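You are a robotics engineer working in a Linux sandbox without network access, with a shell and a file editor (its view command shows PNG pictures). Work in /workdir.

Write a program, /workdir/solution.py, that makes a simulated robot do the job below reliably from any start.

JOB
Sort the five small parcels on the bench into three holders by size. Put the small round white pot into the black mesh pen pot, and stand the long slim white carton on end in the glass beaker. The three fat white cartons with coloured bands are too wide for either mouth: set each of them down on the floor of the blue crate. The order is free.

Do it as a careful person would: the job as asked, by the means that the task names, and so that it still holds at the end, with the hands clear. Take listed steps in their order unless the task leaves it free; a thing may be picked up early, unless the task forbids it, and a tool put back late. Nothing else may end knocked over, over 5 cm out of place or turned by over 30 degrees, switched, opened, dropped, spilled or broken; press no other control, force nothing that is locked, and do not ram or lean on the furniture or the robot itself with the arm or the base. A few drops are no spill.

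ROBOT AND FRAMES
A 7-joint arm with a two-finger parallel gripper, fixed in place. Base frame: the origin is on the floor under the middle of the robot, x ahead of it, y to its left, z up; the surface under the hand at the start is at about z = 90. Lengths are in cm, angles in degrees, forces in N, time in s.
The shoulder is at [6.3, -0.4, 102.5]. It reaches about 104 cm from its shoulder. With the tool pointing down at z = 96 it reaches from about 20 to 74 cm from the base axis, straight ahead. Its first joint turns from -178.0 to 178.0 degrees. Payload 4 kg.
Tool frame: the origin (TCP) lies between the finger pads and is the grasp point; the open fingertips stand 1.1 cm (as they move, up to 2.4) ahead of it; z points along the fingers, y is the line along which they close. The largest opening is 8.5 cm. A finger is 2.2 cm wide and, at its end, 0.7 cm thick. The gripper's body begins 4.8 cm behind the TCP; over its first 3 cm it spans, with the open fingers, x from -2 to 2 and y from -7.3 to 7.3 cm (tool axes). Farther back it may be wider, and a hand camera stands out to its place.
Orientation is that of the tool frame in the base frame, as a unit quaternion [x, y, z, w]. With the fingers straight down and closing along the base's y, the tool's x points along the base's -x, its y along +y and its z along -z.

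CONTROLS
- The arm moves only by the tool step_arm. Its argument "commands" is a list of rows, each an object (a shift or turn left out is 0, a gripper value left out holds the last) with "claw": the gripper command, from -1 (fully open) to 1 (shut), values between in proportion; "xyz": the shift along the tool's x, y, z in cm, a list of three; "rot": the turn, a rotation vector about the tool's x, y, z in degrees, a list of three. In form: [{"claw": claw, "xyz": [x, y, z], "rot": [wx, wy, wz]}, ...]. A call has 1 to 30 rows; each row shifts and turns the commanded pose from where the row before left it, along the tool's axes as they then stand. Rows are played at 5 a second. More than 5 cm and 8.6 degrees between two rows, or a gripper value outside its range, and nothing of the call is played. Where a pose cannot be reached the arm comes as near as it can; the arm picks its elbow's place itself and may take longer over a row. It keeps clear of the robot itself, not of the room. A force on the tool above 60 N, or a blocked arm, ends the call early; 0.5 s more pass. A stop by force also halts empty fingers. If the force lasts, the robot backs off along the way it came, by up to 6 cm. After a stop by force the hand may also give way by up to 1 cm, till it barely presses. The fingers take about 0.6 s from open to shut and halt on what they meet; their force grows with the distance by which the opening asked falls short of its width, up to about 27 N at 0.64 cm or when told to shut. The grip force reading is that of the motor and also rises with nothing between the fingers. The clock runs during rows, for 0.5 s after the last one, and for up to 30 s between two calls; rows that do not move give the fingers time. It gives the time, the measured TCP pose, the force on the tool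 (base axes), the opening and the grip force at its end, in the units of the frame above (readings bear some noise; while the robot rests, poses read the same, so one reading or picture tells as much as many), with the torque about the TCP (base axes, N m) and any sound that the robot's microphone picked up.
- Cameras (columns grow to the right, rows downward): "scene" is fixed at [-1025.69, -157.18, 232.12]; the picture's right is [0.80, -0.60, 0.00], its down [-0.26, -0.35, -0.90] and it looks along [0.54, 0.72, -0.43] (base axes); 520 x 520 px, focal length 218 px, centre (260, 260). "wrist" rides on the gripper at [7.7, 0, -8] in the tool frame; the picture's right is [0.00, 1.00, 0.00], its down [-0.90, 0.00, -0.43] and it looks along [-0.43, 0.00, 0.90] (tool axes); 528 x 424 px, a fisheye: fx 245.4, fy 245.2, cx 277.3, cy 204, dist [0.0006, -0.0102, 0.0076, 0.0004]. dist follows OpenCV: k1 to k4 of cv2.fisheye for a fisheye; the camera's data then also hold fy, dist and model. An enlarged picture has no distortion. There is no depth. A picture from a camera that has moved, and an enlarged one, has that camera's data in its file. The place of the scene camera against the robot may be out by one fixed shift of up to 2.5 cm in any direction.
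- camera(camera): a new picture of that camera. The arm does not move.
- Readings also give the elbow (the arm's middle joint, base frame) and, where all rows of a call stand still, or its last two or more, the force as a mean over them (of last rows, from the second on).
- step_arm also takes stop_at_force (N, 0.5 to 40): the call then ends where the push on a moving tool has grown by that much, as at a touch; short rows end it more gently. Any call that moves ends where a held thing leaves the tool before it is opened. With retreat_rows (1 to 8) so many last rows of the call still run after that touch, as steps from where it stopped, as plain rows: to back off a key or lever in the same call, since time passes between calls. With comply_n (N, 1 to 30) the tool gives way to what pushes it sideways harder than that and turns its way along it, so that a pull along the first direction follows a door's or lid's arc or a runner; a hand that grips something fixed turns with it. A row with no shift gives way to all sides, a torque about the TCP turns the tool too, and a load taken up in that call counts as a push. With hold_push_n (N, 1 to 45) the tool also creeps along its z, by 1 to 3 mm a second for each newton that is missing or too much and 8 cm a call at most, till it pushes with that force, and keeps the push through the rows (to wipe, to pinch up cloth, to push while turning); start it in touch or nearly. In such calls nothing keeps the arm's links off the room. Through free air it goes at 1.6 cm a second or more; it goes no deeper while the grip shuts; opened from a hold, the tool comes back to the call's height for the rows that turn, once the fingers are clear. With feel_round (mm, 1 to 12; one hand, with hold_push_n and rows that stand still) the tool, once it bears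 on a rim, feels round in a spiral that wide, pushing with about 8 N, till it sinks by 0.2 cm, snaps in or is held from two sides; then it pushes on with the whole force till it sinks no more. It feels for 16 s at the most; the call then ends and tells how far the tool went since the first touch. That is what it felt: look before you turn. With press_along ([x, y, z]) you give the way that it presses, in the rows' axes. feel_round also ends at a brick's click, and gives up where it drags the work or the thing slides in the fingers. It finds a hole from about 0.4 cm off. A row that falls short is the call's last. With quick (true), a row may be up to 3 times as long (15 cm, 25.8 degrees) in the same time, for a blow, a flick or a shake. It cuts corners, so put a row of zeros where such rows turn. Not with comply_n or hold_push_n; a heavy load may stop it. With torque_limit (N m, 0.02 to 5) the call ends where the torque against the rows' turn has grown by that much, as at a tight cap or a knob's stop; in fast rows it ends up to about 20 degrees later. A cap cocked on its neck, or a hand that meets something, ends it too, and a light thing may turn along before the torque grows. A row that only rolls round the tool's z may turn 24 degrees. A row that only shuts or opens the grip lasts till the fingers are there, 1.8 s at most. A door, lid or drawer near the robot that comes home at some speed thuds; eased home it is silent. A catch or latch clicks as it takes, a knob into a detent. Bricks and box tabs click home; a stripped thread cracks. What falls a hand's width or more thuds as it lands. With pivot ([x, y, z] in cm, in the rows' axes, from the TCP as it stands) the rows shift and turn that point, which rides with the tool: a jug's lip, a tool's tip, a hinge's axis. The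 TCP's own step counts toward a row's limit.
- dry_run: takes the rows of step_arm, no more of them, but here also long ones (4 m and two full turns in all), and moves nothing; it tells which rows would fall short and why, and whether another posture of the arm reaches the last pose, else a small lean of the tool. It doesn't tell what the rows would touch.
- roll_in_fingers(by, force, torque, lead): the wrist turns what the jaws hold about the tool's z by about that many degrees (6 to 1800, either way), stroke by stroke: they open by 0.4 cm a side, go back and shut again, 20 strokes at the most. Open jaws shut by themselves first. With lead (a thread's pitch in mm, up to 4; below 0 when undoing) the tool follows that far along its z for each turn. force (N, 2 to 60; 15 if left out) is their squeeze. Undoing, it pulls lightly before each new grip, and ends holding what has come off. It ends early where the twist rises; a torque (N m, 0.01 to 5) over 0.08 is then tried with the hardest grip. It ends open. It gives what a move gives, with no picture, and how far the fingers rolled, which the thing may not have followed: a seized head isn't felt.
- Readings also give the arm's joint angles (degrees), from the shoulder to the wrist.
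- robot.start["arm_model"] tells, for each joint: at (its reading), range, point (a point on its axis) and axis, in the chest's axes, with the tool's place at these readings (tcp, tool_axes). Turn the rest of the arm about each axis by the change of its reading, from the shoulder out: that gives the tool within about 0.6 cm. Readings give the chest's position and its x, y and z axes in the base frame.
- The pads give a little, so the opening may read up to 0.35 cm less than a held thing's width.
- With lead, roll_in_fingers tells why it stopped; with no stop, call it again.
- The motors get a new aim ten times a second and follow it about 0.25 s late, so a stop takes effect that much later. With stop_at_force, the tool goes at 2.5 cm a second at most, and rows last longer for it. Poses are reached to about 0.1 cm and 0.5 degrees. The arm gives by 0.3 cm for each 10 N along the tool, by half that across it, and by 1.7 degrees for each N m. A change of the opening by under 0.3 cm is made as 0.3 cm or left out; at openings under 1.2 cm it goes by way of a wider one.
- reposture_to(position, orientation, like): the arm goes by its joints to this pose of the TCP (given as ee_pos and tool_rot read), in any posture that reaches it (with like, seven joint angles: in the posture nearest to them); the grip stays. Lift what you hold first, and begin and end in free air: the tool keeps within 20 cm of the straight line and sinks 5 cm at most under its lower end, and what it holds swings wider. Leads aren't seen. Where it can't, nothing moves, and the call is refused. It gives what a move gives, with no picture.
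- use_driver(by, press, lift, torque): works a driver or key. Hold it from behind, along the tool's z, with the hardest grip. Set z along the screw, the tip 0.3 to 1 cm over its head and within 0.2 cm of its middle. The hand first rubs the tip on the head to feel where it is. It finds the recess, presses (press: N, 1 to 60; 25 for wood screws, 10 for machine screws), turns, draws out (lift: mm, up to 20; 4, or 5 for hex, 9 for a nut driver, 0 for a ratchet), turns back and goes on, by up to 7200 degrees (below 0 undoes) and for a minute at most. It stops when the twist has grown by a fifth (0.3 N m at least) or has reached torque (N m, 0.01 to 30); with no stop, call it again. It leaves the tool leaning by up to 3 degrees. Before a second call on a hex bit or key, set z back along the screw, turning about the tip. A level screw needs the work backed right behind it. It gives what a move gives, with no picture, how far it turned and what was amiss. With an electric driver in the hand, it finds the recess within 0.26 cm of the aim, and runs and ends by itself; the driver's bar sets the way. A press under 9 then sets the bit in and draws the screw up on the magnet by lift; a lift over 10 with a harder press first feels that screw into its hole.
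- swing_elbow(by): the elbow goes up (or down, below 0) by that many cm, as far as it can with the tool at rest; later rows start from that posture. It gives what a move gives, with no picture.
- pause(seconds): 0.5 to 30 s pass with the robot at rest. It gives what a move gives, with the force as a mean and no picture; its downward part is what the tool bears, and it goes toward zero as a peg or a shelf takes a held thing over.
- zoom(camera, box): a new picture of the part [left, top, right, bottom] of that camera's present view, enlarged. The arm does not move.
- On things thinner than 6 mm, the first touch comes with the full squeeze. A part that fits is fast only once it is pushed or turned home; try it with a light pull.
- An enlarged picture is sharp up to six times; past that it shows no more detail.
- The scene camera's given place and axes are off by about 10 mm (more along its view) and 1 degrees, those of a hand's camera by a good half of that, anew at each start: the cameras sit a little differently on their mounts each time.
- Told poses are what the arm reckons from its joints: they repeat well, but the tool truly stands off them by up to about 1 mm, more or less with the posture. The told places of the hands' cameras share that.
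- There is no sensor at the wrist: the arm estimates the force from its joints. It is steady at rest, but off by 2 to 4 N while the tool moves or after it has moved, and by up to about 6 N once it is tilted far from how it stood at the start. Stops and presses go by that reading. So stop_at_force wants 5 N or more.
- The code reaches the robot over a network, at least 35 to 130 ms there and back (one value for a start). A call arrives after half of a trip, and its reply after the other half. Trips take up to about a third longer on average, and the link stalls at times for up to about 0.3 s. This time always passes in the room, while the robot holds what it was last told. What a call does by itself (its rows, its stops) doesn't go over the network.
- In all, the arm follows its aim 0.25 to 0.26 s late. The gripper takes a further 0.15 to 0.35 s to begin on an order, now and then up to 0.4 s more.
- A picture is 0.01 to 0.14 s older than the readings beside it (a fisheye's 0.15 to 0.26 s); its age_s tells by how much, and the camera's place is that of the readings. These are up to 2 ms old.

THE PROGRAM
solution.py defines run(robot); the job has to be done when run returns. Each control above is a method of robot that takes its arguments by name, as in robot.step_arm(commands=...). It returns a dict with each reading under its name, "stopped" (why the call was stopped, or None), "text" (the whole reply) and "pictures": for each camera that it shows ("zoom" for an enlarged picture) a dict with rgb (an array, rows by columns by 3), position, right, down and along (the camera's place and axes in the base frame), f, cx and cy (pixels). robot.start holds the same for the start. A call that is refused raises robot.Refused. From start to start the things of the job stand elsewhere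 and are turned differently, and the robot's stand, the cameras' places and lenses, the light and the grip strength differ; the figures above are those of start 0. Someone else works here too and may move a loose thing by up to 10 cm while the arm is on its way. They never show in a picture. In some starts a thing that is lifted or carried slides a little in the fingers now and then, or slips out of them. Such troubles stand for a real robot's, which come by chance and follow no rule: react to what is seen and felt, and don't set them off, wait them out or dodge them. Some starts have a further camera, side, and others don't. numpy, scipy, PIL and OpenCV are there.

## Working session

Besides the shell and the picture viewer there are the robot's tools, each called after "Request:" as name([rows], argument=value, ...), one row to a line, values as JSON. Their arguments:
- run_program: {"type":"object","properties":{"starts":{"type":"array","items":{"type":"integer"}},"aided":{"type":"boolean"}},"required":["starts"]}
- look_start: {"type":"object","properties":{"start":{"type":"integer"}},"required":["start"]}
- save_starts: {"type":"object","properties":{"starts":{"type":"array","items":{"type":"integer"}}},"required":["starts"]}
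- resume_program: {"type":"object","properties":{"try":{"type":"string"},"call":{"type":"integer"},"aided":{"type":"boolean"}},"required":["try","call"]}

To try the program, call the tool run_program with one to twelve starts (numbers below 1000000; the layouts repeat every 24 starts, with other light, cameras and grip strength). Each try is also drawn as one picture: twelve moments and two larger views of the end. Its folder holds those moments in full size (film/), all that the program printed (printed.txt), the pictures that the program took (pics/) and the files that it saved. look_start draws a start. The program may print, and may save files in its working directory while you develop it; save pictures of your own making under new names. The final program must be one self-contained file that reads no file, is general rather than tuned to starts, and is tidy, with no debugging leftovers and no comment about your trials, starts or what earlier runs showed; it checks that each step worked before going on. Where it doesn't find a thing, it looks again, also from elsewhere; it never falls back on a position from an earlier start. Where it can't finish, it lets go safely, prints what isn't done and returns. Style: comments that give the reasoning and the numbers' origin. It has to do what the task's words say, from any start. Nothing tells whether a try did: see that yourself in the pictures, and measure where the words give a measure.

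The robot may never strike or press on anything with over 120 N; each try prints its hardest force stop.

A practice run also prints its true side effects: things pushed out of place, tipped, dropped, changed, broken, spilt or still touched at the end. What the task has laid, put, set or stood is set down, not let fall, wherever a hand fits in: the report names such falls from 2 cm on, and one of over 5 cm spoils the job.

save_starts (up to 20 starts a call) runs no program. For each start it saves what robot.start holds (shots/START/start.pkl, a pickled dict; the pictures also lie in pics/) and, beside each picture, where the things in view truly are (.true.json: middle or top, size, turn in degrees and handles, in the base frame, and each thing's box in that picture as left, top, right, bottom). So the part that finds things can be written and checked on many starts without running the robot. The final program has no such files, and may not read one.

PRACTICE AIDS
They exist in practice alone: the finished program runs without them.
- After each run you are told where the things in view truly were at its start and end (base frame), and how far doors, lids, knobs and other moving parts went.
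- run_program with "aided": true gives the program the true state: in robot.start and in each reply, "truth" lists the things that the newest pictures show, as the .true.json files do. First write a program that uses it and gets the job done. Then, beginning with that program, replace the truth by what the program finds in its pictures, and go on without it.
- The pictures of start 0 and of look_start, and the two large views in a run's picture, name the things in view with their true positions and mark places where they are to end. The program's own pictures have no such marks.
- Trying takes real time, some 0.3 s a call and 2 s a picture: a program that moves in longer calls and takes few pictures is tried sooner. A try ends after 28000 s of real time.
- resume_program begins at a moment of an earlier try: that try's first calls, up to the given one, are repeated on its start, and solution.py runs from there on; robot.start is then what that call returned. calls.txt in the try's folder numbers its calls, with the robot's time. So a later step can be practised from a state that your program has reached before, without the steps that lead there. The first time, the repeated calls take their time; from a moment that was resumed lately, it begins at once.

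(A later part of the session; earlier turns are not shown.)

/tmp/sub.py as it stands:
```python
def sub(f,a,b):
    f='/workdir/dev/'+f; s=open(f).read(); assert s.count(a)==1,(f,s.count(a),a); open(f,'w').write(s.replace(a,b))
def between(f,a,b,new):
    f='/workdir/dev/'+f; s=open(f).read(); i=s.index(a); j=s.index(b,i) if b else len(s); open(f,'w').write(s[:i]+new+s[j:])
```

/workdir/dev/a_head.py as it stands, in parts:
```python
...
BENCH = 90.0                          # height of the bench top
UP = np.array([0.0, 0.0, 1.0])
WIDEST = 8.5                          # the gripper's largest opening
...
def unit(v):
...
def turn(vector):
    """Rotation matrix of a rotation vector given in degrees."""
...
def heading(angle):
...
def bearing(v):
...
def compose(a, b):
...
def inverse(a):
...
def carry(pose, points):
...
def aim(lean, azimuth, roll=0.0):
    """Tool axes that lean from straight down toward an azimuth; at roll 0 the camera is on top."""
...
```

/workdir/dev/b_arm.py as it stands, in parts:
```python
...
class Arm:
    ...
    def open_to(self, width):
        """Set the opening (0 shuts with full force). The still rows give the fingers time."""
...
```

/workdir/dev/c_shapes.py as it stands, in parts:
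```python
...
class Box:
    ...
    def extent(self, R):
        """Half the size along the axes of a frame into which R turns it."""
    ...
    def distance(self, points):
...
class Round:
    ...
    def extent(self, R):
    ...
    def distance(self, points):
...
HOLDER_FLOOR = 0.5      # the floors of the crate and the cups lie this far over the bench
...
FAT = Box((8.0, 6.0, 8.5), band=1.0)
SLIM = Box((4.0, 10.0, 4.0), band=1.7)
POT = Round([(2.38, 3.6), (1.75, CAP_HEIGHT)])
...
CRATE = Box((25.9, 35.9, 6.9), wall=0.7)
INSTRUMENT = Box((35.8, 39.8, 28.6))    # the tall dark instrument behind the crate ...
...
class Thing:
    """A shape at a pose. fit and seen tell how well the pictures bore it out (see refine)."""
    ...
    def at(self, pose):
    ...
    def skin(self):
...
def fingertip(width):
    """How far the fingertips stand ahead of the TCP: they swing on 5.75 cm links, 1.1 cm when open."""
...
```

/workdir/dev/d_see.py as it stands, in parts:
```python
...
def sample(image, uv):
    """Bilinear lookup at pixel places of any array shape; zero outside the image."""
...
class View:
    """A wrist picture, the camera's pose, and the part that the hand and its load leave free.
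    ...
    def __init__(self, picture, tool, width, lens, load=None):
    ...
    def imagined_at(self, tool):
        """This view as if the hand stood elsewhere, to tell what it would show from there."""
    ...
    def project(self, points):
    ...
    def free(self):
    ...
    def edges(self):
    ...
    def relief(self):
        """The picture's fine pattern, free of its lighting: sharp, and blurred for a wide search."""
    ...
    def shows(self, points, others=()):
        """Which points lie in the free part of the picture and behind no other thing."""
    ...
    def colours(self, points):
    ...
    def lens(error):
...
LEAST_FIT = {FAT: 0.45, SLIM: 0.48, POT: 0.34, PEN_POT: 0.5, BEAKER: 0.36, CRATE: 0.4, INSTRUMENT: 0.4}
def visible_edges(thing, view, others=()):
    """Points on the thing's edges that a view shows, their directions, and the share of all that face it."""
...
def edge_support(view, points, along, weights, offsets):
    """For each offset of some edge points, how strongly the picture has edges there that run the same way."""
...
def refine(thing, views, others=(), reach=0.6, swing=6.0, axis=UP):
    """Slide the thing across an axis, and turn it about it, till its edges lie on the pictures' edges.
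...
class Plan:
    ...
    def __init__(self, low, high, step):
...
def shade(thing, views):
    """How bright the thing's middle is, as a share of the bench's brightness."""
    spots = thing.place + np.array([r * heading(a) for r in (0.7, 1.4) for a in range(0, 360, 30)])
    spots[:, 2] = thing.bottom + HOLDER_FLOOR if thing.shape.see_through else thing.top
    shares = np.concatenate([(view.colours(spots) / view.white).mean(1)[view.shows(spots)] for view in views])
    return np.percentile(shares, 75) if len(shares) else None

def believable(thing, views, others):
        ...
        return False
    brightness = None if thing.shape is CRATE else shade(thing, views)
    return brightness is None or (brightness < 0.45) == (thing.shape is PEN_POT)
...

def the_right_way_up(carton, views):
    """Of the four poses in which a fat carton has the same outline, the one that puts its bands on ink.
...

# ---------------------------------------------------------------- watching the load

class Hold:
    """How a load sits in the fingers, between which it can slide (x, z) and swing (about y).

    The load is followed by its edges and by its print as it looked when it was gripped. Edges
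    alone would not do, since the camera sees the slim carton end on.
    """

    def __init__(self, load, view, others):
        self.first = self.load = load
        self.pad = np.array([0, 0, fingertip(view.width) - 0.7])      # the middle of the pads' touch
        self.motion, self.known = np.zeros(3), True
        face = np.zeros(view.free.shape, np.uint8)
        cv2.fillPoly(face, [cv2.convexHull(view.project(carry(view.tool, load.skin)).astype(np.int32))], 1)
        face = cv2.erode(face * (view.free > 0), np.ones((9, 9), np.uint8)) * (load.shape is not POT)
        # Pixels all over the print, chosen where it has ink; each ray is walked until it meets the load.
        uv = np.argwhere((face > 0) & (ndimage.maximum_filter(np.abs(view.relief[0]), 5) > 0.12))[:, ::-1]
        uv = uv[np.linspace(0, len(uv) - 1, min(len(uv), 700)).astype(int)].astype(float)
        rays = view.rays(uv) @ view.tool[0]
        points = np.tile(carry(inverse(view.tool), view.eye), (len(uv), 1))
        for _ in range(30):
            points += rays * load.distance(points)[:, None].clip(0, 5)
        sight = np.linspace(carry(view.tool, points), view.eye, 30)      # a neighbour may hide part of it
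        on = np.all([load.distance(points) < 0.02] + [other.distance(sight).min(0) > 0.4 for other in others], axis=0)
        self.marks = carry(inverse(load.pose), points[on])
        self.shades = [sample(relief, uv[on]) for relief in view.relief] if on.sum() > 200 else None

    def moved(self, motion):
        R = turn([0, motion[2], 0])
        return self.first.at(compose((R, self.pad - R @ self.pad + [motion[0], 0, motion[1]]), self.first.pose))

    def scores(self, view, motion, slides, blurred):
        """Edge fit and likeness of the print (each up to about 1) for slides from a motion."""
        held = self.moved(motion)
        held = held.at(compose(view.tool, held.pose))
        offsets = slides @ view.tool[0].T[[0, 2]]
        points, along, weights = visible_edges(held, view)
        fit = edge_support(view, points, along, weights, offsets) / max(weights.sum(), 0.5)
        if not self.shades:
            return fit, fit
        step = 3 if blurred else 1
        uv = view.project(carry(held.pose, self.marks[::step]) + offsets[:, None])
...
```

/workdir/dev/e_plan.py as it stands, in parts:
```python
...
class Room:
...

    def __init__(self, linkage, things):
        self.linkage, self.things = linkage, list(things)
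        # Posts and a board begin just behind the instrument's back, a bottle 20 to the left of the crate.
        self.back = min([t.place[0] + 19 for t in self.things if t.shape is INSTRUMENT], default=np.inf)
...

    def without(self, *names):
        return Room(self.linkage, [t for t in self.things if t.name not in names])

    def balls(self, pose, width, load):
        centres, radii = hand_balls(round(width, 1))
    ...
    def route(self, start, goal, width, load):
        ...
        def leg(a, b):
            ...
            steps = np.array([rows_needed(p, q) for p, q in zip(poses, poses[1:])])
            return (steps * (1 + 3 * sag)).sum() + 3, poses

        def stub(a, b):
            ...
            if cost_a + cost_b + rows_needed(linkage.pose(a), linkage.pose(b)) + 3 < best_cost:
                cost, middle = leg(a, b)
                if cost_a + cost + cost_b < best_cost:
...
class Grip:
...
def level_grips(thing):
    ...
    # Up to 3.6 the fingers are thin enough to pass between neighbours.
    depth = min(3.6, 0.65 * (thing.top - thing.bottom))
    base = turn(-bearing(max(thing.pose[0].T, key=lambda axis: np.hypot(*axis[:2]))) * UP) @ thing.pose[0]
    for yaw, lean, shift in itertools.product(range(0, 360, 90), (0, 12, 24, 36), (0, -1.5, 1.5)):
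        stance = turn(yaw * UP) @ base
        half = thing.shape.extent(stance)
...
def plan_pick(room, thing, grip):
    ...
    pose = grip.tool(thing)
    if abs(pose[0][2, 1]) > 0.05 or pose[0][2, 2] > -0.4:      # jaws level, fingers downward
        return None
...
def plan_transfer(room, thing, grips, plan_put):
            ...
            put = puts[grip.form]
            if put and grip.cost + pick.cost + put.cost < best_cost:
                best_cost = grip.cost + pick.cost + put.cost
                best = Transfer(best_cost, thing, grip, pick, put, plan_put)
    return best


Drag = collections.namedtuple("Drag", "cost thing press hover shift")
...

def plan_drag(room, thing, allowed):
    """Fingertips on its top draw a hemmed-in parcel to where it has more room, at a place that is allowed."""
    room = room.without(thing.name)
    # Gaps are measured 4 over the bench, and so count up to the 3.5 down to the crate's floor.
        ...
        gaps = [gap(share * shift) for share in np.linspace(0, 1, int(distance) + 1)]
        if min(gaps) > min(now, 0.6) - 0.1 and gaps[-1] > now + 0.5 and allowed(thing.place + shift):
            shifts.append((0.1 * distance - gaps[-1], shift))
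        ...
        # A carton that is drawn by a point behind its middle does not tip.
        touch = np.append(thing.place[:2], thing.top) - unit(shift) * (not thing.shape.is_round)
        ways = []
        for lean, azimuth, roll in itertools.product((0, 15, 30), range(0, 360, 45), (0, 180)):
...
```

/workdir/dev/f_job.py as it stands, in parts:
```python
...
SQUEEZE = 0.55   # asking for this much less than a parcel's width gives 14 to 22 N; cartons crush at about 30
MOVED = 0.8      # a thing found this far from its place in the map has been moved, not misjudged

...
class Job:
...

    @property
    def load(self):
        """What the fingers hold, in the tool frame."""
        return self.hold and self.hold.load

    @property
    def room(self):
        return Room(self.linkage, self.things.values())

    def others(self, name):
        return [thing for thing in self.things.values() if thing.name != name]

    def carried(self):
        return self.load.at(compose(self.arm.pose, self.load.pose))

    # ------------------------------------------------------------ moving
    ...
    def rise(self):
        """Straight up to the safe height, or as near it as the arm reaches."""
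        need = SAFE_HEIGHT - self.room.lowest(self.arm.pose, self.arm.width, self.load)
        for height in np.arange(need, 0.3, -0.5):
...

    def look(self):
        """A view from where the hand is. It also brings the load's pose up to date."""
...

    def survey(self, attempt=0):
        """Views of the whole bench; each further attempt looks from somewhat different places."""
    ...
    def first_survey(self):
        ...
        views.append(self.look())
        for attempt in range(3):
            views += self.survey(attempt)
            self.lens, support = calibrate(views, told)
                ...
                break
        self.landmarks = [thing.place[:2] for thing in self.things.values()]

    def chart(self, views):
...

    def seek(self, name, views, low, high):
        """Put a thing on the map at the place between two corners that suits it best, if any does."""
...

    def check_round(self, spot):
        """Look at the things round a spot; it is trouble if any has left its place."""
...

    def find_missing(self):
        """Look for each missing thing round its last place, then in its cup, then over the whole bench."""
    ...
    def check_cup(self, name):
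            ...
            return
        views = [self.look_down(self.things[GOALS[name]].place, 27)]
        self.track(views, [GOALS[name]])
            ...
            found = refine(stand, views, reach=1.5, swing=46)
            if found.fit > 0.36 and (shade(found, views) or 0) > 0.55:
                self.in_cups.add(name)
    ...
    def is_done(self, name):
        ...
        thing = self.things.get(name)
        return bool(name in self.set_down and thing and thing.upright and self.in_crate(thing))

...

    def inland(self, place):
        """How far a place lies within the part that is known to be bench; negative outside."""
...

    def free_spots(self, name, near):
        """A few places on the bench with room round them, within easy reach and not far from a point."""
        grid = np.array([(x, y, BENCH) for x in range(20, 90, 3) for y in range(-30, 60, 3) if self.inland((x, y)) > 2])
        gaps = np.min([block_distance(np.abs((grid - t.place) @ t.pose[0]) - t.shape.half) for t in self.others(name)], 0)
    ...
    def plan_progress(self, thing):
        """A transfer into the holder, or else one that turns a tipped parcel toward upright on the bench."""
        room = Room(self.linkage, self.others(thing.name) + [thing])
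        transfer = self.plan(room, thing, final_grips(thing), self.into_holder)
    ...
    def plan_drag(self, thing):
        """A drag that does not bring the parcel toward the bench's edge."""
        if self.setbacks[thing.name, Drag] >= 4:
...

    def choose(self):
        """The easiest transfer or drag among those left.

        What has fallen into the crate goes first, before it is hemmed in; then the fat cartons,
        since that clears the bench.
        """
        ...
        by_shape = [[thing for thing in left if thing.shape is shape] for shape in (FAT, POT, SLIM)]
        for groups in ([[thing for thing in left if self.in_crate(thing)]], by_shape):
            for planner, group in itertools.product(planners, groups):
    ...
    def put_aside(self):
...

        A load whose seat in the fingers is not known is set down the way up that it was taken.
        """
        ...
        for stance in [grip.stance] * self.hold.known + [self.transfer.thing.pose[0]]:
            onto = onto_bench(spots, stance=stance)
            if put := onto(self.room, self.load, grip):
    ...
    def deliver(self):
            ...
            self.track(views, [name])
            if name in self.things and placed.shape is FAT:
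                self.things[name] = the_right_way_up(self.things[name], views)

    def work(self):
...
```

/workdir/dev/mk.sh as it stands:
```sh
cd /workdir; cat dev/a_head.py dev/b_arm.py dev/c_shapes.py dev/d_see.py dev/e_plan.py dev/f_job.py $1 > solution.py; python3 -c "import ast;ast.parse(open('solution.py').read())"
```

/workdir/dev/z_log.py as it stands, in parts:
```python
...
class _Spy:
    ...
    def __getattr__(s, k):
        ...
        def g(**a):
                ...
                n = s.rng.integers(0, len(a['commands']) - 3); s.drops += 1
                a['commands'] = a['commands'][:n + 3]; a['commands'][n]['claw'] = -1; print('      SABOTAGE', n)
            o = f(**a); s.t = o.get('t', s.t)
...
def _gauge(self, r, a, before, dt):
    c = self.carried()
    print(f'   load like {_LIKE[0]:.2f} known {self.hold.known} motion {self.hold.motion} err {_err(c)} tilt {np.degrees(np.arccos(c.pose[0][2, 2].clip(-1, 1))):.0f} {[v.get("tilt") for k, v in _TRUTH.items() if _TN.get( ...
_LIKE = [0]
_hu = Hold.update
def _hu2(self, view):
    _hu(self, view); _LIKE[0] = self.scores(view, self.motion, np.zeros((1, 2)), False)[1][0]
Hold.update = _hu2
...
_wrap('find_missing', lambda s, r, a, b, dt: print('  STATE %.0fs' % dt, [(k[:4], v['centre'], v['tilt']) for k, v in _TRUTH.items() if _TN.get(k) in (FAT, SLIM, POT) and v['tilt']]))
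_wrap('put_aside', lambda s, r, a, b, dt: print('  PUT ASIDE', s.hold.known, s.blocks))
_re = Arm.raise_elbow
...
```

```bash
cd /workdir && python3 - <<'E'
exec(open('/tmp/sub.py').read())
f='c_shapes.py'
sub(f,'''    @property
    def upright(self):
        return self.pose[0][2, 2] > 0.9
''','''    @property
    def upright(self):
        return self.pose[0][2, 2] > 0.9

    @property
    def askew(self):
        """Whether it leans on something or lies on it."""
        return np.abs(self.pose[0][2]).max() < 0.99 or self.bottom > BENCH + HOLDER_FLOOR + 1

    @property
    def stance(self):
        """The way of resting flat, as a turn of its own axes, that is nearest to its present one."""
        tilts = (0, 0, 0), (180, 0, 0), (90, 0, 0), (-90, 0, 0), (0, 90, 0), (0, -90, 0)
        return max(map(turn, tilts), key=lambda R: R[2] @ self.pose[0][2])
''')
f='d_see.py'
sub(f,'''    """How bright the thing's middle is, as a share of the bench's brightness."""''','''    """How white the thing's middle is, as a share of the bench's brightness in its weakest colour."""''')
sub(f,'(view.colours(spots) / view.white).mean(1)','(view.colours(spots) / view.white).min(1)')
sub(f,'''    brightness = None if thing.shape is CRATE else shade(thing, views)''','''    brightness = None if thing.askew else shade(thing, views)''')
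f='e_plan.py'
sub(f,'''    depth = min(3.6, 0.65 * (thing.top - thing.bottom))
    base = turn(-bearing(max(thing.pose[0].T, key=lambda axis: np.hypot(*axis[:2]))) * UP) @ thing.pose[0]
''','''    depth = min(3.6, 1.3 * thing.shape.extent(thing.stance)[2])
''')
sub(f,'stance = turn(yaw * UP) @ base','stance = turn(yaw * UP) @ thing.stance')
sub(f,'''    if abs(pose[0][2, 1]) > 0.05 or pose[0][2, 2] > -0.4:      # jaws level, fingers downward''','''    if abs(pose[0][2, 1]) > (0.4 if thing.askew else 0.05) or pose[0][2, 2] > -0.4:      # jaws level, fingers downward''')
sub(f,'''        touch = np.append(thing.place[:2], thing.top) - unit(shift) * (not thing.shape.is_round)
''','''        touch = np.append(thing.skin[thing.skin[:, 2] > thing.top - 0.3, :2].mean(0), thing.top)
        touch -= unit(shift) * (not thing.shape.is_round and not thing.askew)
''')
between(f,'    def __init__(self, linkage, things):','        # Posts and','''    def __init__(self, linkage, things, landmarks):
        self.linkage, self.things, self.landmarks = linkage, list(things), landmarks
        self.hull = cv2.convexHull(np.array(landmarks, np.float32)) if landmarks else None
''')
between(f,'    def without','    def balls','''    def without(self, name):
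        return Room(self.linkage, [t for t in self.things if t.name != name], self.landmarks)

    def inland(self, place):
        """How far a place lies within the part that is known to be bench; negative outside."""
        return cv2.pointPolygonTest(self.hull, (float(place[0]), float(place[1])), True)

    def hazard(self, place):
        """How much harm a load would do that fell at a place: onto a cup, onto a parcel or off the bench."""
        harm = 2 * np.clip((1 - self.inland(place)) / 6, 0, 2)
        for thing in self.things:
            if thing.shape not in (CRATE, INSTRUMENT):
                near = np.clip((11 - np.linalg.norm((thing.place - place)[:2])) / 5, 0, 1)
                harm += near * (4 if thing.shape.see_through else 2)
        return harm

''')
sub(f,'''            return (steps * (1 + 3 * sag)).sum() + 3, poses
''','''            harm = np.array([self.hazard(carry(pose, load.place)) if load else 0 for pose in poses[1:]])
            return (steps * (1 + 3 * sag + harm)).sum() + 3, poses

        def bent(a, b):
            """The cheapest leg between two postures, straight or, with a load, bowed to one side."""
            legs, (R, middle) = [leg(a, b)], linkage.pose((a + b) / 2)
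            across = unit(np.cross(UP, linkage.pose(b)[1] - linkage.pose(a)[1]))
            for offset in (-7, 7, -14, 14) if load else ():
                q = linkage.posture((R, middle + offset * across))
                if q is not None and np.abs(q - (a + b) / 2).max() < 60:
                    (cost_in, first), (cost_out, second) = leg(a, q), leg(q, b)
                    legs.append((cost_in + cost_out - 1, first + second[1:]))
            return min(legs, key=lambda option: option[0])
''')
sub(f,'cost, middle = leg(a, b)','cost, middle = bent(a, b)')
sub(f,'''            if put and grip.cost + pick.cost + put.cost < best_cost:
                best_cost = grip.cost + pick.cost + put.cost
                best = Transfer(best_cost, thing, grip, pick, put, plan_put)
    return best''','''            if put and grip.cost + pick.cost + put.cost < best_cost:
                best_cost = grip.cost + pick.cost + put.cost
                # What stands nearest to its goal goes first, so that less is carried over other things.
                way = np.linalg.norm(carry(put.pose, grip.load.place) - thing.place)
                best = Transfer(best_cost + 0.05 * way, thing, grip, pick, put, plan_put)
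    return best''')
sub(f,'''def plan_drag(room, thing, allowed):
    """Fingertips on its top draw a hemmed-in parcel to where it has more room, at a place that is allowed."""
    room = room.without(thing.name)''','''def plan_drag(room, thing):
    """Fingertips on its top draw a hemmed-in parcel to where it has more room, but not toward the bench's edge."""
    room, inland = room.without(thing.name), min(0, room.inland(thing.place))''')
sub(f,'allowed(thing.place + shift)','room.inland(thing.place + shift) >= inland')
f='f_job.py'
sub(f,'return Room(self.linkage, self.things.values())','return Room(self.linkage, self.things.values(), self.landmarks)')
sub(f,'''        self.landmarks = [thing.place[:2] for thing in self.things.values()]
''','''        if not self.things:
            raise Trouble("nothing was found on the bench")
        self.landmarks = [point[:2] for thing in self.things.values() for point in thing.skin[::5]]
''')
between(f,'    def look(self):','    def survey','''    def view(self, picture):
        return View(picture, self.arm.pose, self.arm.width, self.lens, self.load and self.carried())

    def look(self):
        """A view from where the hand is. It also brings the load's pose up to date."""
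        self.rest()               # a picture is up to 0.26 s older than the readings
        picture = self.robot.camera(camera="wrist")["pictures"]["wrist"]
        if self.hold:
            self.hold.update(View(picture, self.arm.pose, self.arm.width, self.lens))
        return self.view(picture)

    def look_at(self, spot, offset):
        """A view from as near as the arm gets to some way off a spot, with the hand not hiding the spot."""
        room, width, view = self.room, self.arm.width, self.view(self.robot.start["pictures"]["wrist"])
        spot, azimuth, now = np.append(spot[:2], BENCH), bearing(spot - self.linkage.shoulder), self.posture()
        ring = spot + [heading(a) * 0.9 * np.linalg.norm(offset[:2]) + 4 * UP for a in range(0, 360, 30)]
        options = []
        for back, aside, lean in itertools.product((0, 3, 6, 12, 20), (0, -25, 25, -60, 60, -100, 100), (5, 15, 25, 35, 45)):
            R = aim(lean, azimuth + aside)
            pose = R, spot + offset - back * heading(azimuth) - R @ self.lens[1]
            if (q := self.linkage.posture(pose)) is not None:
                hidden = 1 - view.imagined_at(pose).shows(ring).mean()
                options.append((back / 6 + 6 * hidden + np.abs(q - now).max() / 100 + abs(lean - 25) / 40, pose))
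        for _, pose in sorted(options, key=lambda option: option[0]):
            if room.clearance(pose, width, self.load) > 1.5 and room.lowest(pose, width, self.load) > SAFE_HEIGHT + 3:
                self.travel(pose)
                break
        return self.look()

''')
between(f,'    def seek(self','    def check_round','''    def best_pose(self, name, views, low, high):
        """The pose between two corners that suits a thing best, or None. Once the work has begun, parcels may lie any way."""
        shape, others = SHAPES[name], self.others(name)
        kinds = [resting(name, shape, tilt) for tilt in [(0, 0, 0)] + (TIPPED.get(shape, []) if self.landmarks else [])]
        found = search(kinds, views, others, low, high)[:1]
        if self.landmarks and shape.band and not (found and found[0].fit > CLEAR * LEAST_FIT[shape]):
            found += search_askew([resting(name, shape), resting(name, shape, (90, 0, 0))], views, others, low, high)[:1]
        best = max(found, key=lambda thing: thing.fit, default=None)
        return the_right_way_up(best, views) if best and self.landmarks and shape is FAT else best

    def seek(self, name, views, low, high, margin=1.0):
        """Put a thing on the map if it is found between two corners."""
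        found = self.best_pose(name, views, low, high)
        if found and found.fit >= margin * LEAST_FIT[found.shape]:
            self.things[name] = found
            self.missing.pop(name, None)

    def track(self, views, names):
        """Bring things up to date that the views show. Those that are gone become missing."""
        for name in names:
            old, others = self.things[name], self.others(name)
            new = refine(old, views, others)
            if new.seen < 0.4:
                continue
            if new.fit < 0.75 * old.fit and name in SHAPES:
                # A thing that was moved can still lie on some of its old edges. One view cannot tell which side is up.
                window = old.place - 14, old.place + 14
                rivals = ([self.best_pose(name, views, *window)] if len(views) > 1 else
                          search([old.at((old.pose[0], old.place * UP))], views, others, *window))
                new = next((rival for rival in rivals if rival and rival.fit > new.fit + 0.1 and rival.seen > 0.4), new)
            if new.fit > 0.75 * LEAST_FIT[new.shape]:
                self.things[name] = new
            elif name != "instrument":
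                self.missing[name] = self.things.pop(name).place

''')
between(f,'    def find_missing','        for attempt in range(3):\n            if self.missing','''    def search_round(self, name, place):
        """Look round a place from three sides, so that side faces show too; from six, if that leaves doubt."""
        views, azimuth = [], bearing(place - self.linkage.shoulder)
        for sides, margin in (((60, 180, -60), CLEAR), ((-120, 0, 120), 1.0)):
            if name in self.missing:
                views += [self.look_at(place, 11 * heading(azimuth + side) + 33 * UP) for side in sides]
                self.track(views, [n for n, t in self.things.items() if np.linalg.norm((t.place - place)[:2]) < 25])
                for lost, last in list(self.missing.items()):
                    if lost in SHAPES and np.linalg.norm((last - place)[:2]) < 15:
                        self.seek(lost, views, place - 22, place + 22, margin)
            if name in self.missing and GOALS.get(name, "crate") != "crate" and not self.load and margin == CLEAR:
                self.check_cup(name)

    def find_missing(self):
        """Look for each missing thing round its last place, then over the whole bench."""
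        if not self.load:
            self.arm.open_to(WIDEST)
        for name, place in list(self.missing.items()):
            if name in SHAPES:
                self.search_round(name, place)
''')
sub(f,'self.look_down(self.things[GOALS[name]].place, 27)','self.look_at(self.things[GOALS[name]].place, 27 * UP)')
sub(f,'(shade(found, views) or 0) > 0.55','(shade(found, views) or 0) > 0.5')
between(f,'    def inland','    def free_spots','')
sub(f,'''        grid = np.array([(x, y, BENCH) for x in range(20, 90, 3) for y in range(-30, 60, 3) if self.inland((x, y)) > 2])''','''        room = self.room
        grid = np.array([(x, y, BENCH) for x in range(20, 90, 3) for y in range(-30, 60, 3) if room.inland((x, y)) > 5])''')
sub(f,'room = Room(self.linkage, self.others(thing.name) + [thing])','room = Room(self.linkage, self.others(thing.name) + [thing], self.landmarks)')
between(f,'        """A drag that does not','    def choose','''        return plan_drag(self.room, thing) if self.setbacks[thing.name, Drag] < 4 else None

''')
sub(f,'''        What has fallen into the crate goes first, before it is hemmed in; then the fat cartons,
        since that clears the bench.''','''        What has fallen onto something or into the crate goes first, before it is hemmed in; then
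        the fat cartons, since that clears the bench.''')
sub(f,'if self.in_crate(thing)]], by_shape','if thing.askew or self.in_crate(thing)]], by_shape')
sub(f,'thing and thing.upright and self.in_crate(thing))','thing and thing.upright and not thing.askew and self.in_crate(thing))')
between(f,'''        A load whose seat in the fingers''','            onto = onto_bench(spots, stance','''        A load whose seat in the fingers is not known is best set down the way up that it was taken.
        """
        spots, grip = self.free_spots(self.load.name, self.arm.pose[1]), self.transfer.grip
        stances = [grip.stance, self.transfer.thing.stance]
        for stance in stances if self.hold.known else stances[::-1]:
''')
sub(f,'''MOVED = 0.8 ''','''CLEAR = 1.4      # close views of a thing in its true pose fit at least this much better than the least
MOVED = 0.8 ''')
sub(f,'SAFE_HEIGHT - self.room.lowest(self.arm.pose, self.arm.width, self.load)','SAFE_HEIGHT - self.room.lowest(self.arm.pose, self.arm.width, self.load)')
f='z_log.py'
sub(f,'''a['commands'] = a['commands'][:n + 3]; a['commands'][n]['claw'] = -1; print('      SABOTAGE', n)''','''a['commands'] = a['commands'][:n + 3] + [{}] * 2 + [{'claw': 1 - 2 * (_JOB.transfer.grip.width - SQUEEZE) / WIDEST}] + [{}] * 3; a['commands'][n]['claw'] = -1; print('      SABOTAGE', n)''')
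sub(f,"_LIKE[0] = self.scores(view, self.motion, np.zeros((1, 2)), False)[1][0]","_LIKE[:] = [x[0] for x in self.scores(view, self.motion, np.zeros((1, 2)), False)][::-1]")
sub(f,"{_LIKE[0]:.2f} known","{_LIKE[0]:.2f} fit {_LIKE[1]:.2f} known")
E
export OMP_NUM_THREADS=1 OPENBLAS_NUM_THREADS=1
cat > dev/t_hold.py <<'E'
exec(open('/workdir/dev/ov.py').read().split("if __name__")[0])
import time
TN = {'lens tissue box': FAT, 'sealing ring box': FAT, 'syringe filter box': FAT, 'tube cap box': SLIM, 'weighing pot': POT}
for r in sys.argv[1:]:
    log=getlog(r); h=None; last=''
    for i,l in enumerate(log):
        if not l['load']: h=None; continue
        sh=ALL[l['load'][0]]
        if h is None or h.first.name!=l['load'][0] or not np.allclose(h.first.place,l['load'][2][1]):
            h=Hold(Thing(l['load'][0],sh,l['load'][2]),view(log[i-1]),[Thing(n,ALL[n],p) for n,p in l['things'].items()]); seen=set()
        v=view(l); h.update(v); c=h.load.at(compose(l['pose'],h.load.pose))
        fit,like=[x[0] for x in h.scores(v,h.motion,np.zeros((1,2)),False)]
        tr=min((v for k,v in l['truth'].items() if TN.get(k) is sh),key=lambda v:np.linalg.norm(c.place-v['centre']))
        e=np.linalg.norm(c.place-tr['centre']); key=(round(like,1),h.known,round(e))
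        if (e>.5 or like<.7 or not h.known) and key not in seen:
            print(r[-7:],i,l['load'][0][:5],bool(h.shades),'like %.2f fit %.2f'%(like,fit),h.motion,'err %.1f'%e,'tilt %.0f'%np.degrees(np.arccos(c.pose[0][2,2].clip(-1,1))),tr['tilt'],'' if h.known else 'UNKNOWN')
        seen.add(key)
E
python3 dev/t_hold.py 013_start5 013_start12 013_start15 015_start8 015_start9 015_start10 015_start11 015_start13 015_start14 | cut -c1-110
```

```text
start15 35 pot False like 0.68 fit 0.68 [ 0.    0.06 -1.5 ] err 0.1 tilt 1 0 
_start9 30 pot False like 0.59 fit 0.59 [ 0.    0.12 -3.  ] err 0.2 tilt 3 0 
_start9 32 pot False like 0.52 fit 0.52 [-0.03  0.12 -1.5 ] err 0.2 tilt 1 3 
start10 74 secon False like 0.97 fit 0.97 [ -1.37   3.2  -24.75] err 5.7 tilt 155 0 
start10 132 secon True like 1.00 fit 0.46 [0. 0. 0.] err 0.5 tilt 0 0 
start10 145 third True like -0.08 fit 0.01 [-0.03 -0.06 -1.5 ] err 12.7 tilt 61 96 UNKNOWN
start10 146 third True like -0.01 fit -0.07 [-0.03 -0.06 -1.5 ] err 17.6 tilt 83 96 UNKNOWN
start10 147 third True like -0.03 fit 0.03 [-0.03 -0.06 -1.5 ] err 24.0 tilt 90 96 UNKNOWN
start10 148 third True like 0.06 fit -0.03 [-0.03 -0.06 -1.5 ] err 26.7 tilt 90 96 UNKNOWN
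start11 29 secon True like 0.02 fit 0.05 [0.   0.03 0.  ] err 16.0 tilt 90 90 UNKNOWN
start11 30 secon True like 0.24 fit 0.05 [0.   0.03 0.  ] err 18.0 tilt 90 0 UNKNOWN
start11 59 pot False like 0.58 fit 0.58 [-0.24  0.24 -0.75] err 0.2 tilt 1 0 
start11 81 secon False like 0.65 fit 0.65 [-0.12  0.03  0.  ] err 0.1 tilt 90 90 
start11 114 secon True like 0.03 fit 0.01 [0.   0.09 2.25] err 19.9 tilt 71 90 UNKNOWN
start11 115 secon True like -0.05 fit -0.11 [0.   0.09 2.25] err 11.6 tilt 90 90 UNKNOWN
start13 30 first True like 0.63 fit 0.32 [ 0.99  0.89 26.25] err 0.2 tilt 64 66 
start13 31 first True like 0.53 fit 0.34 [ 0.99  0.89 26.25] err 0.1 tilt 0 2 UNKNOWN
start13 92 first True like 0.03 fit 0.15 [0. 0. 0.] err 18.0 tilt 17 0 UNKNOWN
start13 93 first True like -0.03 fit 0.02 [0. 0. 0.] err 29.3 tilt 90 0 UNKNOWN
start13 106 first True like 0.69 fit 0.21 [-1.89 -1.65 -3.75] err 2.7 tilt 86 90 
start13 119 first True like 0.70 fit 0.70 [ 0.03 -0.03  0.  ] err 0.1 tilt 180 180 
start13 153 slim  True like 0.08 fit -0.01 [0. 0. 0.] err 4.6 tilt 0 61 UNKNOWN
start14 32 pot False like 0.65 fit 0.65 [ 0.09 -0.12 -3.  ] err 0.3 tilt 2 1 
start14 37 slim  True like 0.97 fit 0.65 [-0.03 -0.03 -2.25] err 0.6 tilt 2 0 
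start14 38 slim  True like 0.85 fit 0.68 [-0.09 -0.12 -2.25] err 0.7 tilt 90 97 
start14 39 slim  True like 0.84 fit 0.75 [-0.11 -0.14 -3.75] err 0.8 tilt 88 97 
```

```bash
cd /workdir && export OMP_NUM_THREADS=1 OPENBLAS_NUM_THREADS=1 && python3 - <<'E'
exec(open('/workdir/dev/ov.py').read().split("if __name__")[0])
a=getlog('015_start13'); b=getlog('015_start14'); c=getlog('015_start10')
cr=(130,70,420,370)
save([draw(l,True,1,cr) for l in (a[152],a[153],a[105],a[106],a[29],a[30],b[36],b[37],b[39],c[74])],5)
im=cv2.imread('/tmp/o.png'); 
print(b[36]['truth']['tube cap box'],b[37]['truth']['tube cap box'],b[35]['things']['slim carton'])
E
grep -E "look (3[3-9]|4[01]) |slim|load like|beaker|plan_put|open_to" runs/015_start14/trace.txt | awk '/CHOOSE.*slim/{f=1} f' | cut -c1-140 | head -24
```

```text
{'name': 'tube cap box', 'centre': [58.2, -0.1, 92.0], 'size': [4.0, 10.0, 4.0], 'yaw': 15.0, 'tilt': 0, 'foot_top_z': [90.0, 94.0]} {'name': 'tube cap box', 'centre': [58.3, -0.1, 100.6], 'size': [4.0, 10.0, 4.0], 'yaw': 16.0, 'tilt': 0, 'foot_top_z': [98.6, 102.6]} (array([[ 0.96, -0.28,  0.  ],
       [ 0.28,  0.96,  0.  ],
       [ 0.  ,  0.  ,  1.  ]]), array([58.29, -0.11, 92.  ]))
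CHOOSE 0.3s ('slim carton', [45.0, 0.0, 0.5, 1.6, 4.0, 5.0], 6.8, 6.4, 'holder')
  open_to 6.40 -> 6.4 f 0.0
  look 34 t=213 at [59.41 -5.13 99.78] j [-20.  54.  10.  46. -41. 111. -50.] w 6.4
   slim carton: [58.29 -0.11 92.  ] fit 0.77 seen 1.0 err [-0.01  0.09  0.  ] up [0. 0. 1.]
  look 35 t=216 at [59.74 -4.94 97.55] j [-19.  55.  12.  48. -42. 109. -47.] w 6.4
   slim carton: [58.02  0.38 92.  ] fit 0.66 seen 1.0 err [-0.28  0.58  0.  ] up [0. 0. 1.]
  open_to 3.45 -> 3.96 f 9.9
  look 36 t=223 at [59.38 -4.42 93.  ] j [-19.  57.  12.  53. -41. 104. -44.] w 3.96
  look 37 t=227 at [ 59.46  -4.39 101.66] j [-20.  53.  11.  45. -42. 113. -52.] w 3.96
   load like 0.97 known True motion [-0.03 -0.03 -2.25] err [-0.24  0.51  0.15] tilt 2 [0]
  plan_put [ 84.74 -13.47 102.86] fall 2.4 cost 5.8 0.0s
  look 38 t=234 at [ 91.82 -13.45 112.68] j [ -5.  52.  13.  30. -12.  52.   2.] w 3.96
   load like 0.85 known True motion [-0.09 -0.12 -2.25] err [-0.47  0.08 -0.46] tilt 90 [97]
   beaker: [ 85.42 -13.5   95.5 ] fit 0.59 seen 0.7 err [-0.28  0.1   0.  ] up [0. 0. 1.]
  plan_put [ 84.44 -13.33 102.84] fall 2.4 cost 5.8 0.0s
  look 39 t=237 at [ 84.51 -13.41 112.55] j [ -4.  38.  13.  57. -14.  40.   8.] w 3.96
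   load like 0.84 known True motion [-0.11 -0.14 -3.75] err [-0.66  0.15 -0.4 ] tilt 88 [97]
  plan_put [ 84.44 -13.33 102.82] fall 2.4 cost 5.8 0.0s
      TRUTH beaker [85.7, -13.6, 95.5] -103.0 -> [86.3, -13.5, 95.5] tilt 0 [90.0, 101.0]
  open_to 4.35 -> 4.4 f 0.1
  look 40 t=251 at [ 82.13 -12.43 105.9 ] j [ -6.  52.  14.  29. -12.  75.   3.] w 4.4
   beaker: [ 86.22 -13.57  95.5 ] fit 0.35 seen 1.0 err [-0.08 -0.07  0.  ] up [0. 0. 1.]
  in cup ('slim carton',) {'pot', 'slim carton'}
  open_to 8.50 -> 8.52 f 0.0
```

View /tmp/o.png

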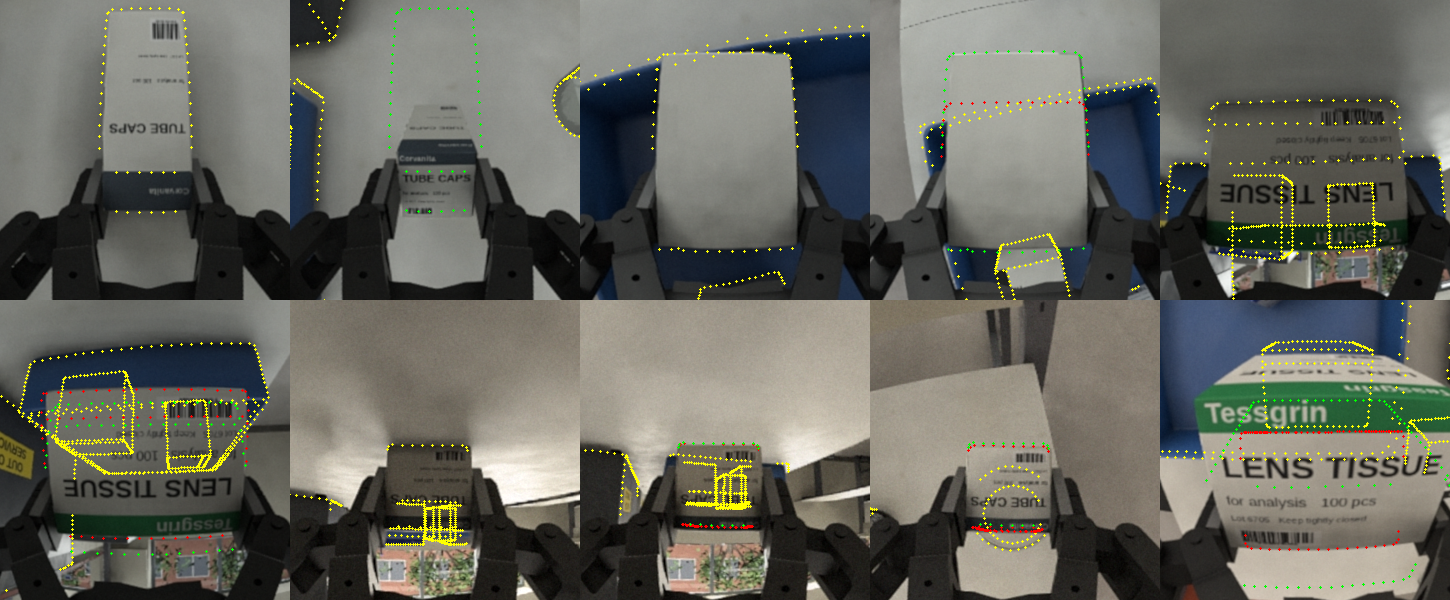

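```bash
cd /workdir && python3 - <<'E'
exec(open('/tmp/sub.py').read())
between('d_see.py','class Hold:',None,'''class Hold:
    """How a load sits in the fingers, between which it can slide (x, z) and swing (about y).

    The load is followed by its edges and by its print as it looked in an earlier view. Edges
    alone would not do, since the camera sees the slim carton end on.
    """

    def __init__(self, load, view, others):
        self.first = self.load = load
        self.pad = np.array([0, 0, fingertip(view.width) - 0.7])      # the middle of the pads' touch
        self.motion, self.known = np.zeros(3), True
        self.memorise(view, others)

    def memorise(self, view, others):
        """Note the look of the print at some hundred inked points on the load."""
        load, self.shades = self.load, None
        if load.shape is POT:
            return
        face = np.zeros(view.free.shape, np.uint8)
        cv2.fillPoly(face, [cv2.convexHull(view.project(carry(view.tool, load.skin)).astype(np.int32))], 1)
        face = cv2.erode(face * (view.free > 0), np.ones((9, 9), np.uint8))
        uv = np.argwhere((face > 0) & (ndimage.maximum_filter(np.abs(view.relief[0]), 5) > 0.12))[:, ::-1]
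        uv = uv[np.linspace(0, len(uv) - 1, min(len(uv), 800)).astype(int)].astype(float)
        # Each pixel's ray is walked until it meets the load.
        rays = view.rays(uv) @ view.tool[0]
        points = np.tile(carry(inverse(view.tool), view.eye), (len(uv), 1))
        for _ in range(30):
            points += rays * load.distance(points)[:, None].clip(0, 5)
        marks = carry(inverse(load.pose), points)
        # The faces across x are blank, and a neighbour may hide part of the others.
        on = (load.distance(points) < 0.02) & (np.abs(marks[:, 0]) < load.shape.half[0] - 0.2)
        sight = np.linspace(carry(view.tool, points), view.eye, 30)
        for other in others:
            on &= other.distance(sight).min(0) > 0.4
        if on.sum() > 250:
            self.marks, self.shades = marks[on], [sample(relief, uv[on]) for relief in view.relief]

    def moved(self, motion):
        R = turn([0, motion[2], 0])
        return self.first.at(compose((R, self.pad - R @ self.pad + [motion[0], 0, motion[1]]), self.first.pose))

    def scores(self, view, motion, slides, blurred):
        """Edge fit and likeness of the print (each up to about 1) for slides from a motion."""
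        held = self.moved(motion)
        held = held.at(compose(view.tool, held.pose))
        offsets = slides @ view.tool[0].T[[0, 2]]
        points, along, weights = visible_edges(held, view)
        fit = edge_support(view, points, along, weights, offsets) / max(weights.sum(), 0.6)
        if not self.shades:
            return fit, fit
        step = 3 if blurred else 1
        marks = carry(held.pose, self.marks[::step])
        uv = view.project(marks + offsets[:, None])
        shown = sample(view.free, uv) * (held.distance(marks + unit(view.eye - marks)) > 0.1)
        a, b = self.shades[blurred][::step] * shown, sample(view.relief[blurred], uv) * shown
        return fit, (a * b).sum(1) / np.sqrt((a * a).sum(1) * (b * b).sum(1) + 1e-3) * np.minimum(1, 2 * shown.mean(1))

    def search(self, view, centre, counts, steps, edges, blurred=False):
        """For each swing on a grid round a motion, the best slide: (score, likeness, fit, motion), best first."""
        slides = steps[0] * np.array(list(itertools.product(range(-counts[0], counts[0] + 1), repeat=2)))
        found = []
        for swing in steps[1] * np.arange(-counts[1], counts[1] + 1):
            motions = centre + np.column_stack([slides, np.full(len(slides), swing)])
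            fit, likeness = self.scores(view, centre + [0, 0, swing], slides, blurred)
            # Of motions that look alike, the one nearest to the last counts most; an outline tells less than print.
            doubt = np.abs(motions - self.motion) @ [0.025, 0.025, 0.001] * (1 if self.shades else 13)
            scores = likeness + edges * fit - np.minimum(doubt, 0.2)
            best = scores.argmax()
            found.append((scores[best], likeness[best], fit[best], motions[best]))
        return sorted(found, key=lambda entry: -entry[0])

    def settle(self, view, motion, edges):
        for steps in ((0.12, 3), (0.06, 1.5), (0.03, 0.75)):
            best = self.search(view, motion, (2, 2), steps, edges)[0]
            motion = best[3]
        return best

    def update(self, view, others):
        """Bring the load's pose up to date; known tells whether the picture bore any pose out."""
        # While the print looks as it did, it is the finer gauge. After a wide swing the edges count as much.
        _, likeness, fit, motion = self.settle(view, self.motion, 0.1)
        if likeness < (0.75 if self.shades else 0.45):
            rough = self.search(view, np.array([0, 1.0, 0]), (14, 18), (0.2, 5), 1.0, blurred=True)
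            starts = [self.motion] + [entry[3] for entry in rough if self.moved(entry[3]).distance(self.pad) < 0.8][:6]
            _, likeness, fit, motion = max((self.settle(view, start, 1.0) for start in starts), key=lambda entry: entry[0])
        self.known = bool(likeness + fit > 0.7 or likeness > 0.6)
        if self.known:
            self.motion, self.load = motion, self.moved(motion)
            if self.shades and likeness < 0.75:
                self.memorise(view, others)
''')
f='f_job.py'
sub(f,'self.hold.update(View(picture, self.arm.pose, self.arm.width, self.lens))','self.hold.update(View(picture, self.arm.pose, self.arm.width, self.lens), self.things.values())')
between(f,'    def track(self','    def check_round','''    def track(self, views, names):
        """Bring things up to date that the views show. Those that are gone become missing."""
        for name in names:
            old, others = self.things[name], self.others(name)
            new = refine(old, views, others)
            if new.seen < 0.4:
                continue
            # In a single flat view, a small error in height looks like a large one in distance.
            sight = unit(views[0].eye - old.place) if len(views) == 1 else UP
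            new = new.at((new.pose[0], new.place - ((new.place - old.place) @ sight) * sight * [1, 1, 0]))
            if new.fit < 0.75 * old.fit and name in SHAPES:
                # A thing that was moved can still lie on some of its old edges. One view cannot tell which side is up.
                window = old.place - 14, old.place + 14
                rivals = ([self.best_pose(name, views, *window)] if len(views) > 1 else
                          search([old.at((old.pose[0], old.place * UP))], views, others, *window))
                if rival := next((r for r in rivals if r and r.fit > new.fit + 0.1 and r.seen > 0.4), None):
                    new = rival if len(views) > 1 or rival.shape.see_through and sight[2] > 0.75 else None
            if new and new.fit > 0.75 * LEAST_FIT[new.shape]:
                self.things[name] = new
            elif name != "instrument":
                self.missing[name] = self.things.pop(name).place

''')
sub('z_log.py','''def _hu2(self, view):
    _hu(self, view);''','''def _hu2(self, view, others):
    _hu(self, view, others);''')
s=open('dev/t_hold.py').read().replace('h.update(v)',"h.update(v,[Thing(n,ALL[n],p) for n,p in l['things'].items()])").replace('e>.5 or like<.7 or not h.known','(e>.4 or like<.55 or not h.known or abs(h.motion[2])>12) and (e<8 or h.known)'); open('dev/t_hold.py','w').write(s)
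E
export OMP_NUM_THREADS=1 OPENBLAS_NUM_THREADS=1
(python3 dev/t_hold.py 012_start0 012_start1 012_start2 012_start3 013_start4 013_start5 013_start12 013_start15 015_start8 >/tmp/a &  python3 dev/t_hold.py 013_start6 013_start7 013_start19 013_start21 015_start9 015_start10 015_start11 015_start13 015_start14 >/tmp/b; wait); cat /tmp/a /tmp/b | cut -c1-110
```

```text
_start0 36 slim  True like 0.85 fit 0.35 [ 0.17  0.49 40.  ] err 0.3 tilt 40 40 
_start0 37 slim  True like 0.86 fit 0.18 [ 0.23  0.43 41.5 ] err 0.3 tilt 135 135 
_start1 43 slim  True like 0.81 fit 0.43 [ 0.12 -0.27 -3.  ] err 0.5 tilt 87 90 
start12 51 slim  True like 0.91 fit 0.43 [ 0.03 -0.03  0.  ] err 0.4 tilt 0 0 
_start8 44 first False like 0.61 fit 0.61 [ 0.06 -0.06  1.5 ] err 0.5 tilt 179 90 
_start7 30 pot False like 0.51 fit 0.51 [-0.09  0.09 -1.5 ] err 0.2 tilt 0 2 
start21 38 slim  True like 0.98 fit 0.80 [0. 0. 0.] err 0.4 tilt 0 0 
_start9 32 pot False like 0.52 fit 0.52 [-0.03  0.12 -1.5 ] err 0.2 tilt 1 3 
_start9 38 slim  True like 0.94 fit 0.72 [ 0.   -0.12 -3.75] err 0.5 tilt 86 90 
start10 36 first True like 0.99 fit 0.04 [0. 0. 0.] err 0.5 tilt 0 1 
start10 74 secon False like 0.97 fit 0.97 [ -1.36   3.17 -24.75] err 5.6 tilt 155 0 
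start10 132 secon True like 1.00 fit 0.46 [0. 0. 0.] err 0.5 tilt 0 0 
start10 133 secon True like 1.00 fit 0.47 [0. 0. 0.] err 0.5 tilt 0 0 
start11 37 first True like 0.97 fit 0.29 [0.12 0.42 1.5 ] err 0.4 tilt 2 1 
start11 59 pot False like 0.54 fit 0.54 [-0.24  0.24 -0.75] err 0.2 tilt 1 0 
start13 30 first True like 1.00 fit 0.64 [ 1.28  0.84 30.75] err 0.5 tilt 59 66 
start13 71 first True like 0.98 fit 0.45 [ 1.28  0.84 30.75] err 0.5 tilt 5 1 
start13 141 first True like 1.00 fit 0.36 [ 0.37  0.74 23.5 ] err 0.4 tilt 67 62 
start13 153 slim  True like 1.00 fit 0.46 [ -0.43   1.2  -60.75] err 0.3 tilt 61 61 
start14 37 slim  True like 0.97 fit 0.65 [-0.03 -0.03 -2.25] err 0.6 tilt 2 0 
start14 38 slim  True like 0.86 fit 0.68 [-0.09 -0.12 -2.25] err 0.7 tilt 90 97 
start14 39 slim  True like 0.85 fit 0.67 [-0.09 -0.12 -2.25] err 0.7 tilt 90 97 
```

```bash
cd /workdir && python3 - <<'E'
exec(open('/tmp/sub.py').read())
between('d_see.py','def the_right_way_up(','# ---------------------------------------------------------------- watching','''def ink(pose, views, others):
    """How well a fat carton's bands lie on ink: up to about 0.5 if they do, -0.3 on bare card, 0 if unseen.

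    A band runs along one edge of the top, and along the upper edges of the two wide sides.
    """
    x, y, z = FAT.half
    across = np.linspace(-0.8 * x, 0.8 * x, 9)
    faces = [((0, 0, 1), [(0, y - 0.5, z), (0, 0, z), (0, -0.5 * y, z)])]
    faces += [((0, s, 0), [(0, s * y, z - 0.6), (0, s * y, 0), (0, s * y, -0.5 * z)]) for s in (-1, 1)]
    total, weight = 0.0, 0.1
    for view, (normal, lines) in itertools.product(views, faces):
        points = carry(pose, np.array(lines)[:, None] + across[:, None] * [1, 0, 0])
        facing = unit(view.eye - points[0, 4]) @ pose[0] @ normal
        if facing > 0.15 and (seen := view.shows(points[0], others)).sum() > 4:
            colours = view.colours(points)
            paper = np.percentile(colours[1:], 85, axis=(0, 1))
            # A band takes over 0.6 of the light in some colour, bare card none.
            total += facing * (np.mean(1 - (colours[0, seen] / paper).min(1).clip(0, 1)) - 0.3)
            weight += facing
    return total / weight


def the_right_way_up(carton, views, others):
    """Of the eight poses in which a fat carton has much the same outline, the one that edges and bands favour."""
    quarter = carton.at((carton.pose[0] @ turn([0, 90, 0]), carton.place))
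    quarter = settle(quarter, views, others) if carton.askew else refine(on_floor(quarter, others), views, others)
    flips = [turn(180 * axis) for axis in np.vstack([np.zeros(3), np.eye(3)])]
    options = [c.at((c.pose[0] @ flip, c.place)) for c in (carton, quarter) for flip in flips]
    return max(options, key=lambda c: c.fit + ink(c.pose, views, others))


''')
f='f_job.py'
sub(f,'the_right_way_up(best, views) if','the_right_way_up(best, views, others) if')
sub(f,'''            if name in self.things and placed.shape is FAT:
                self.things[name] = the_right_way_up(self.things[name], views)
''','''            if name in self.things and placed.shape is FAT and ink(self.things[name].pose, views, self.others(name)) < -0.1:
                self.missing[name] = self.things.pop(name).place
''')
f='z_log.py'
sub(f,"_wrap('put_aside'","""def _mis(s, r, a, b, dt):
    for n, t in s.things.items():
        c = [v for k, v in _TRUTH.items() if _TN.get(k) is t.shape]
        if c and n != 'instrument':
            v = min(c, key=lambda v: np.linalg.norm(t.place - v['centre'])); tilt = np.degrees(np.arccos(t.pose[0][2, 2].clip(-1, 1)))
            if np.linalg.norm(t.place - v['centre']) > .7 or t.shape is not SLIM and abs(tilt - v['tilt']) > 8: print('  STATE MISMATCH', n, t.place, round(tilt), round(t.fit, 2), v['centre'], v['tilt'])
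_wrap('choose', _mis)
_wrap('put_aside'""")
E
sh dev/mk.sh dev/z_log.py
```

```text
(no output)
```

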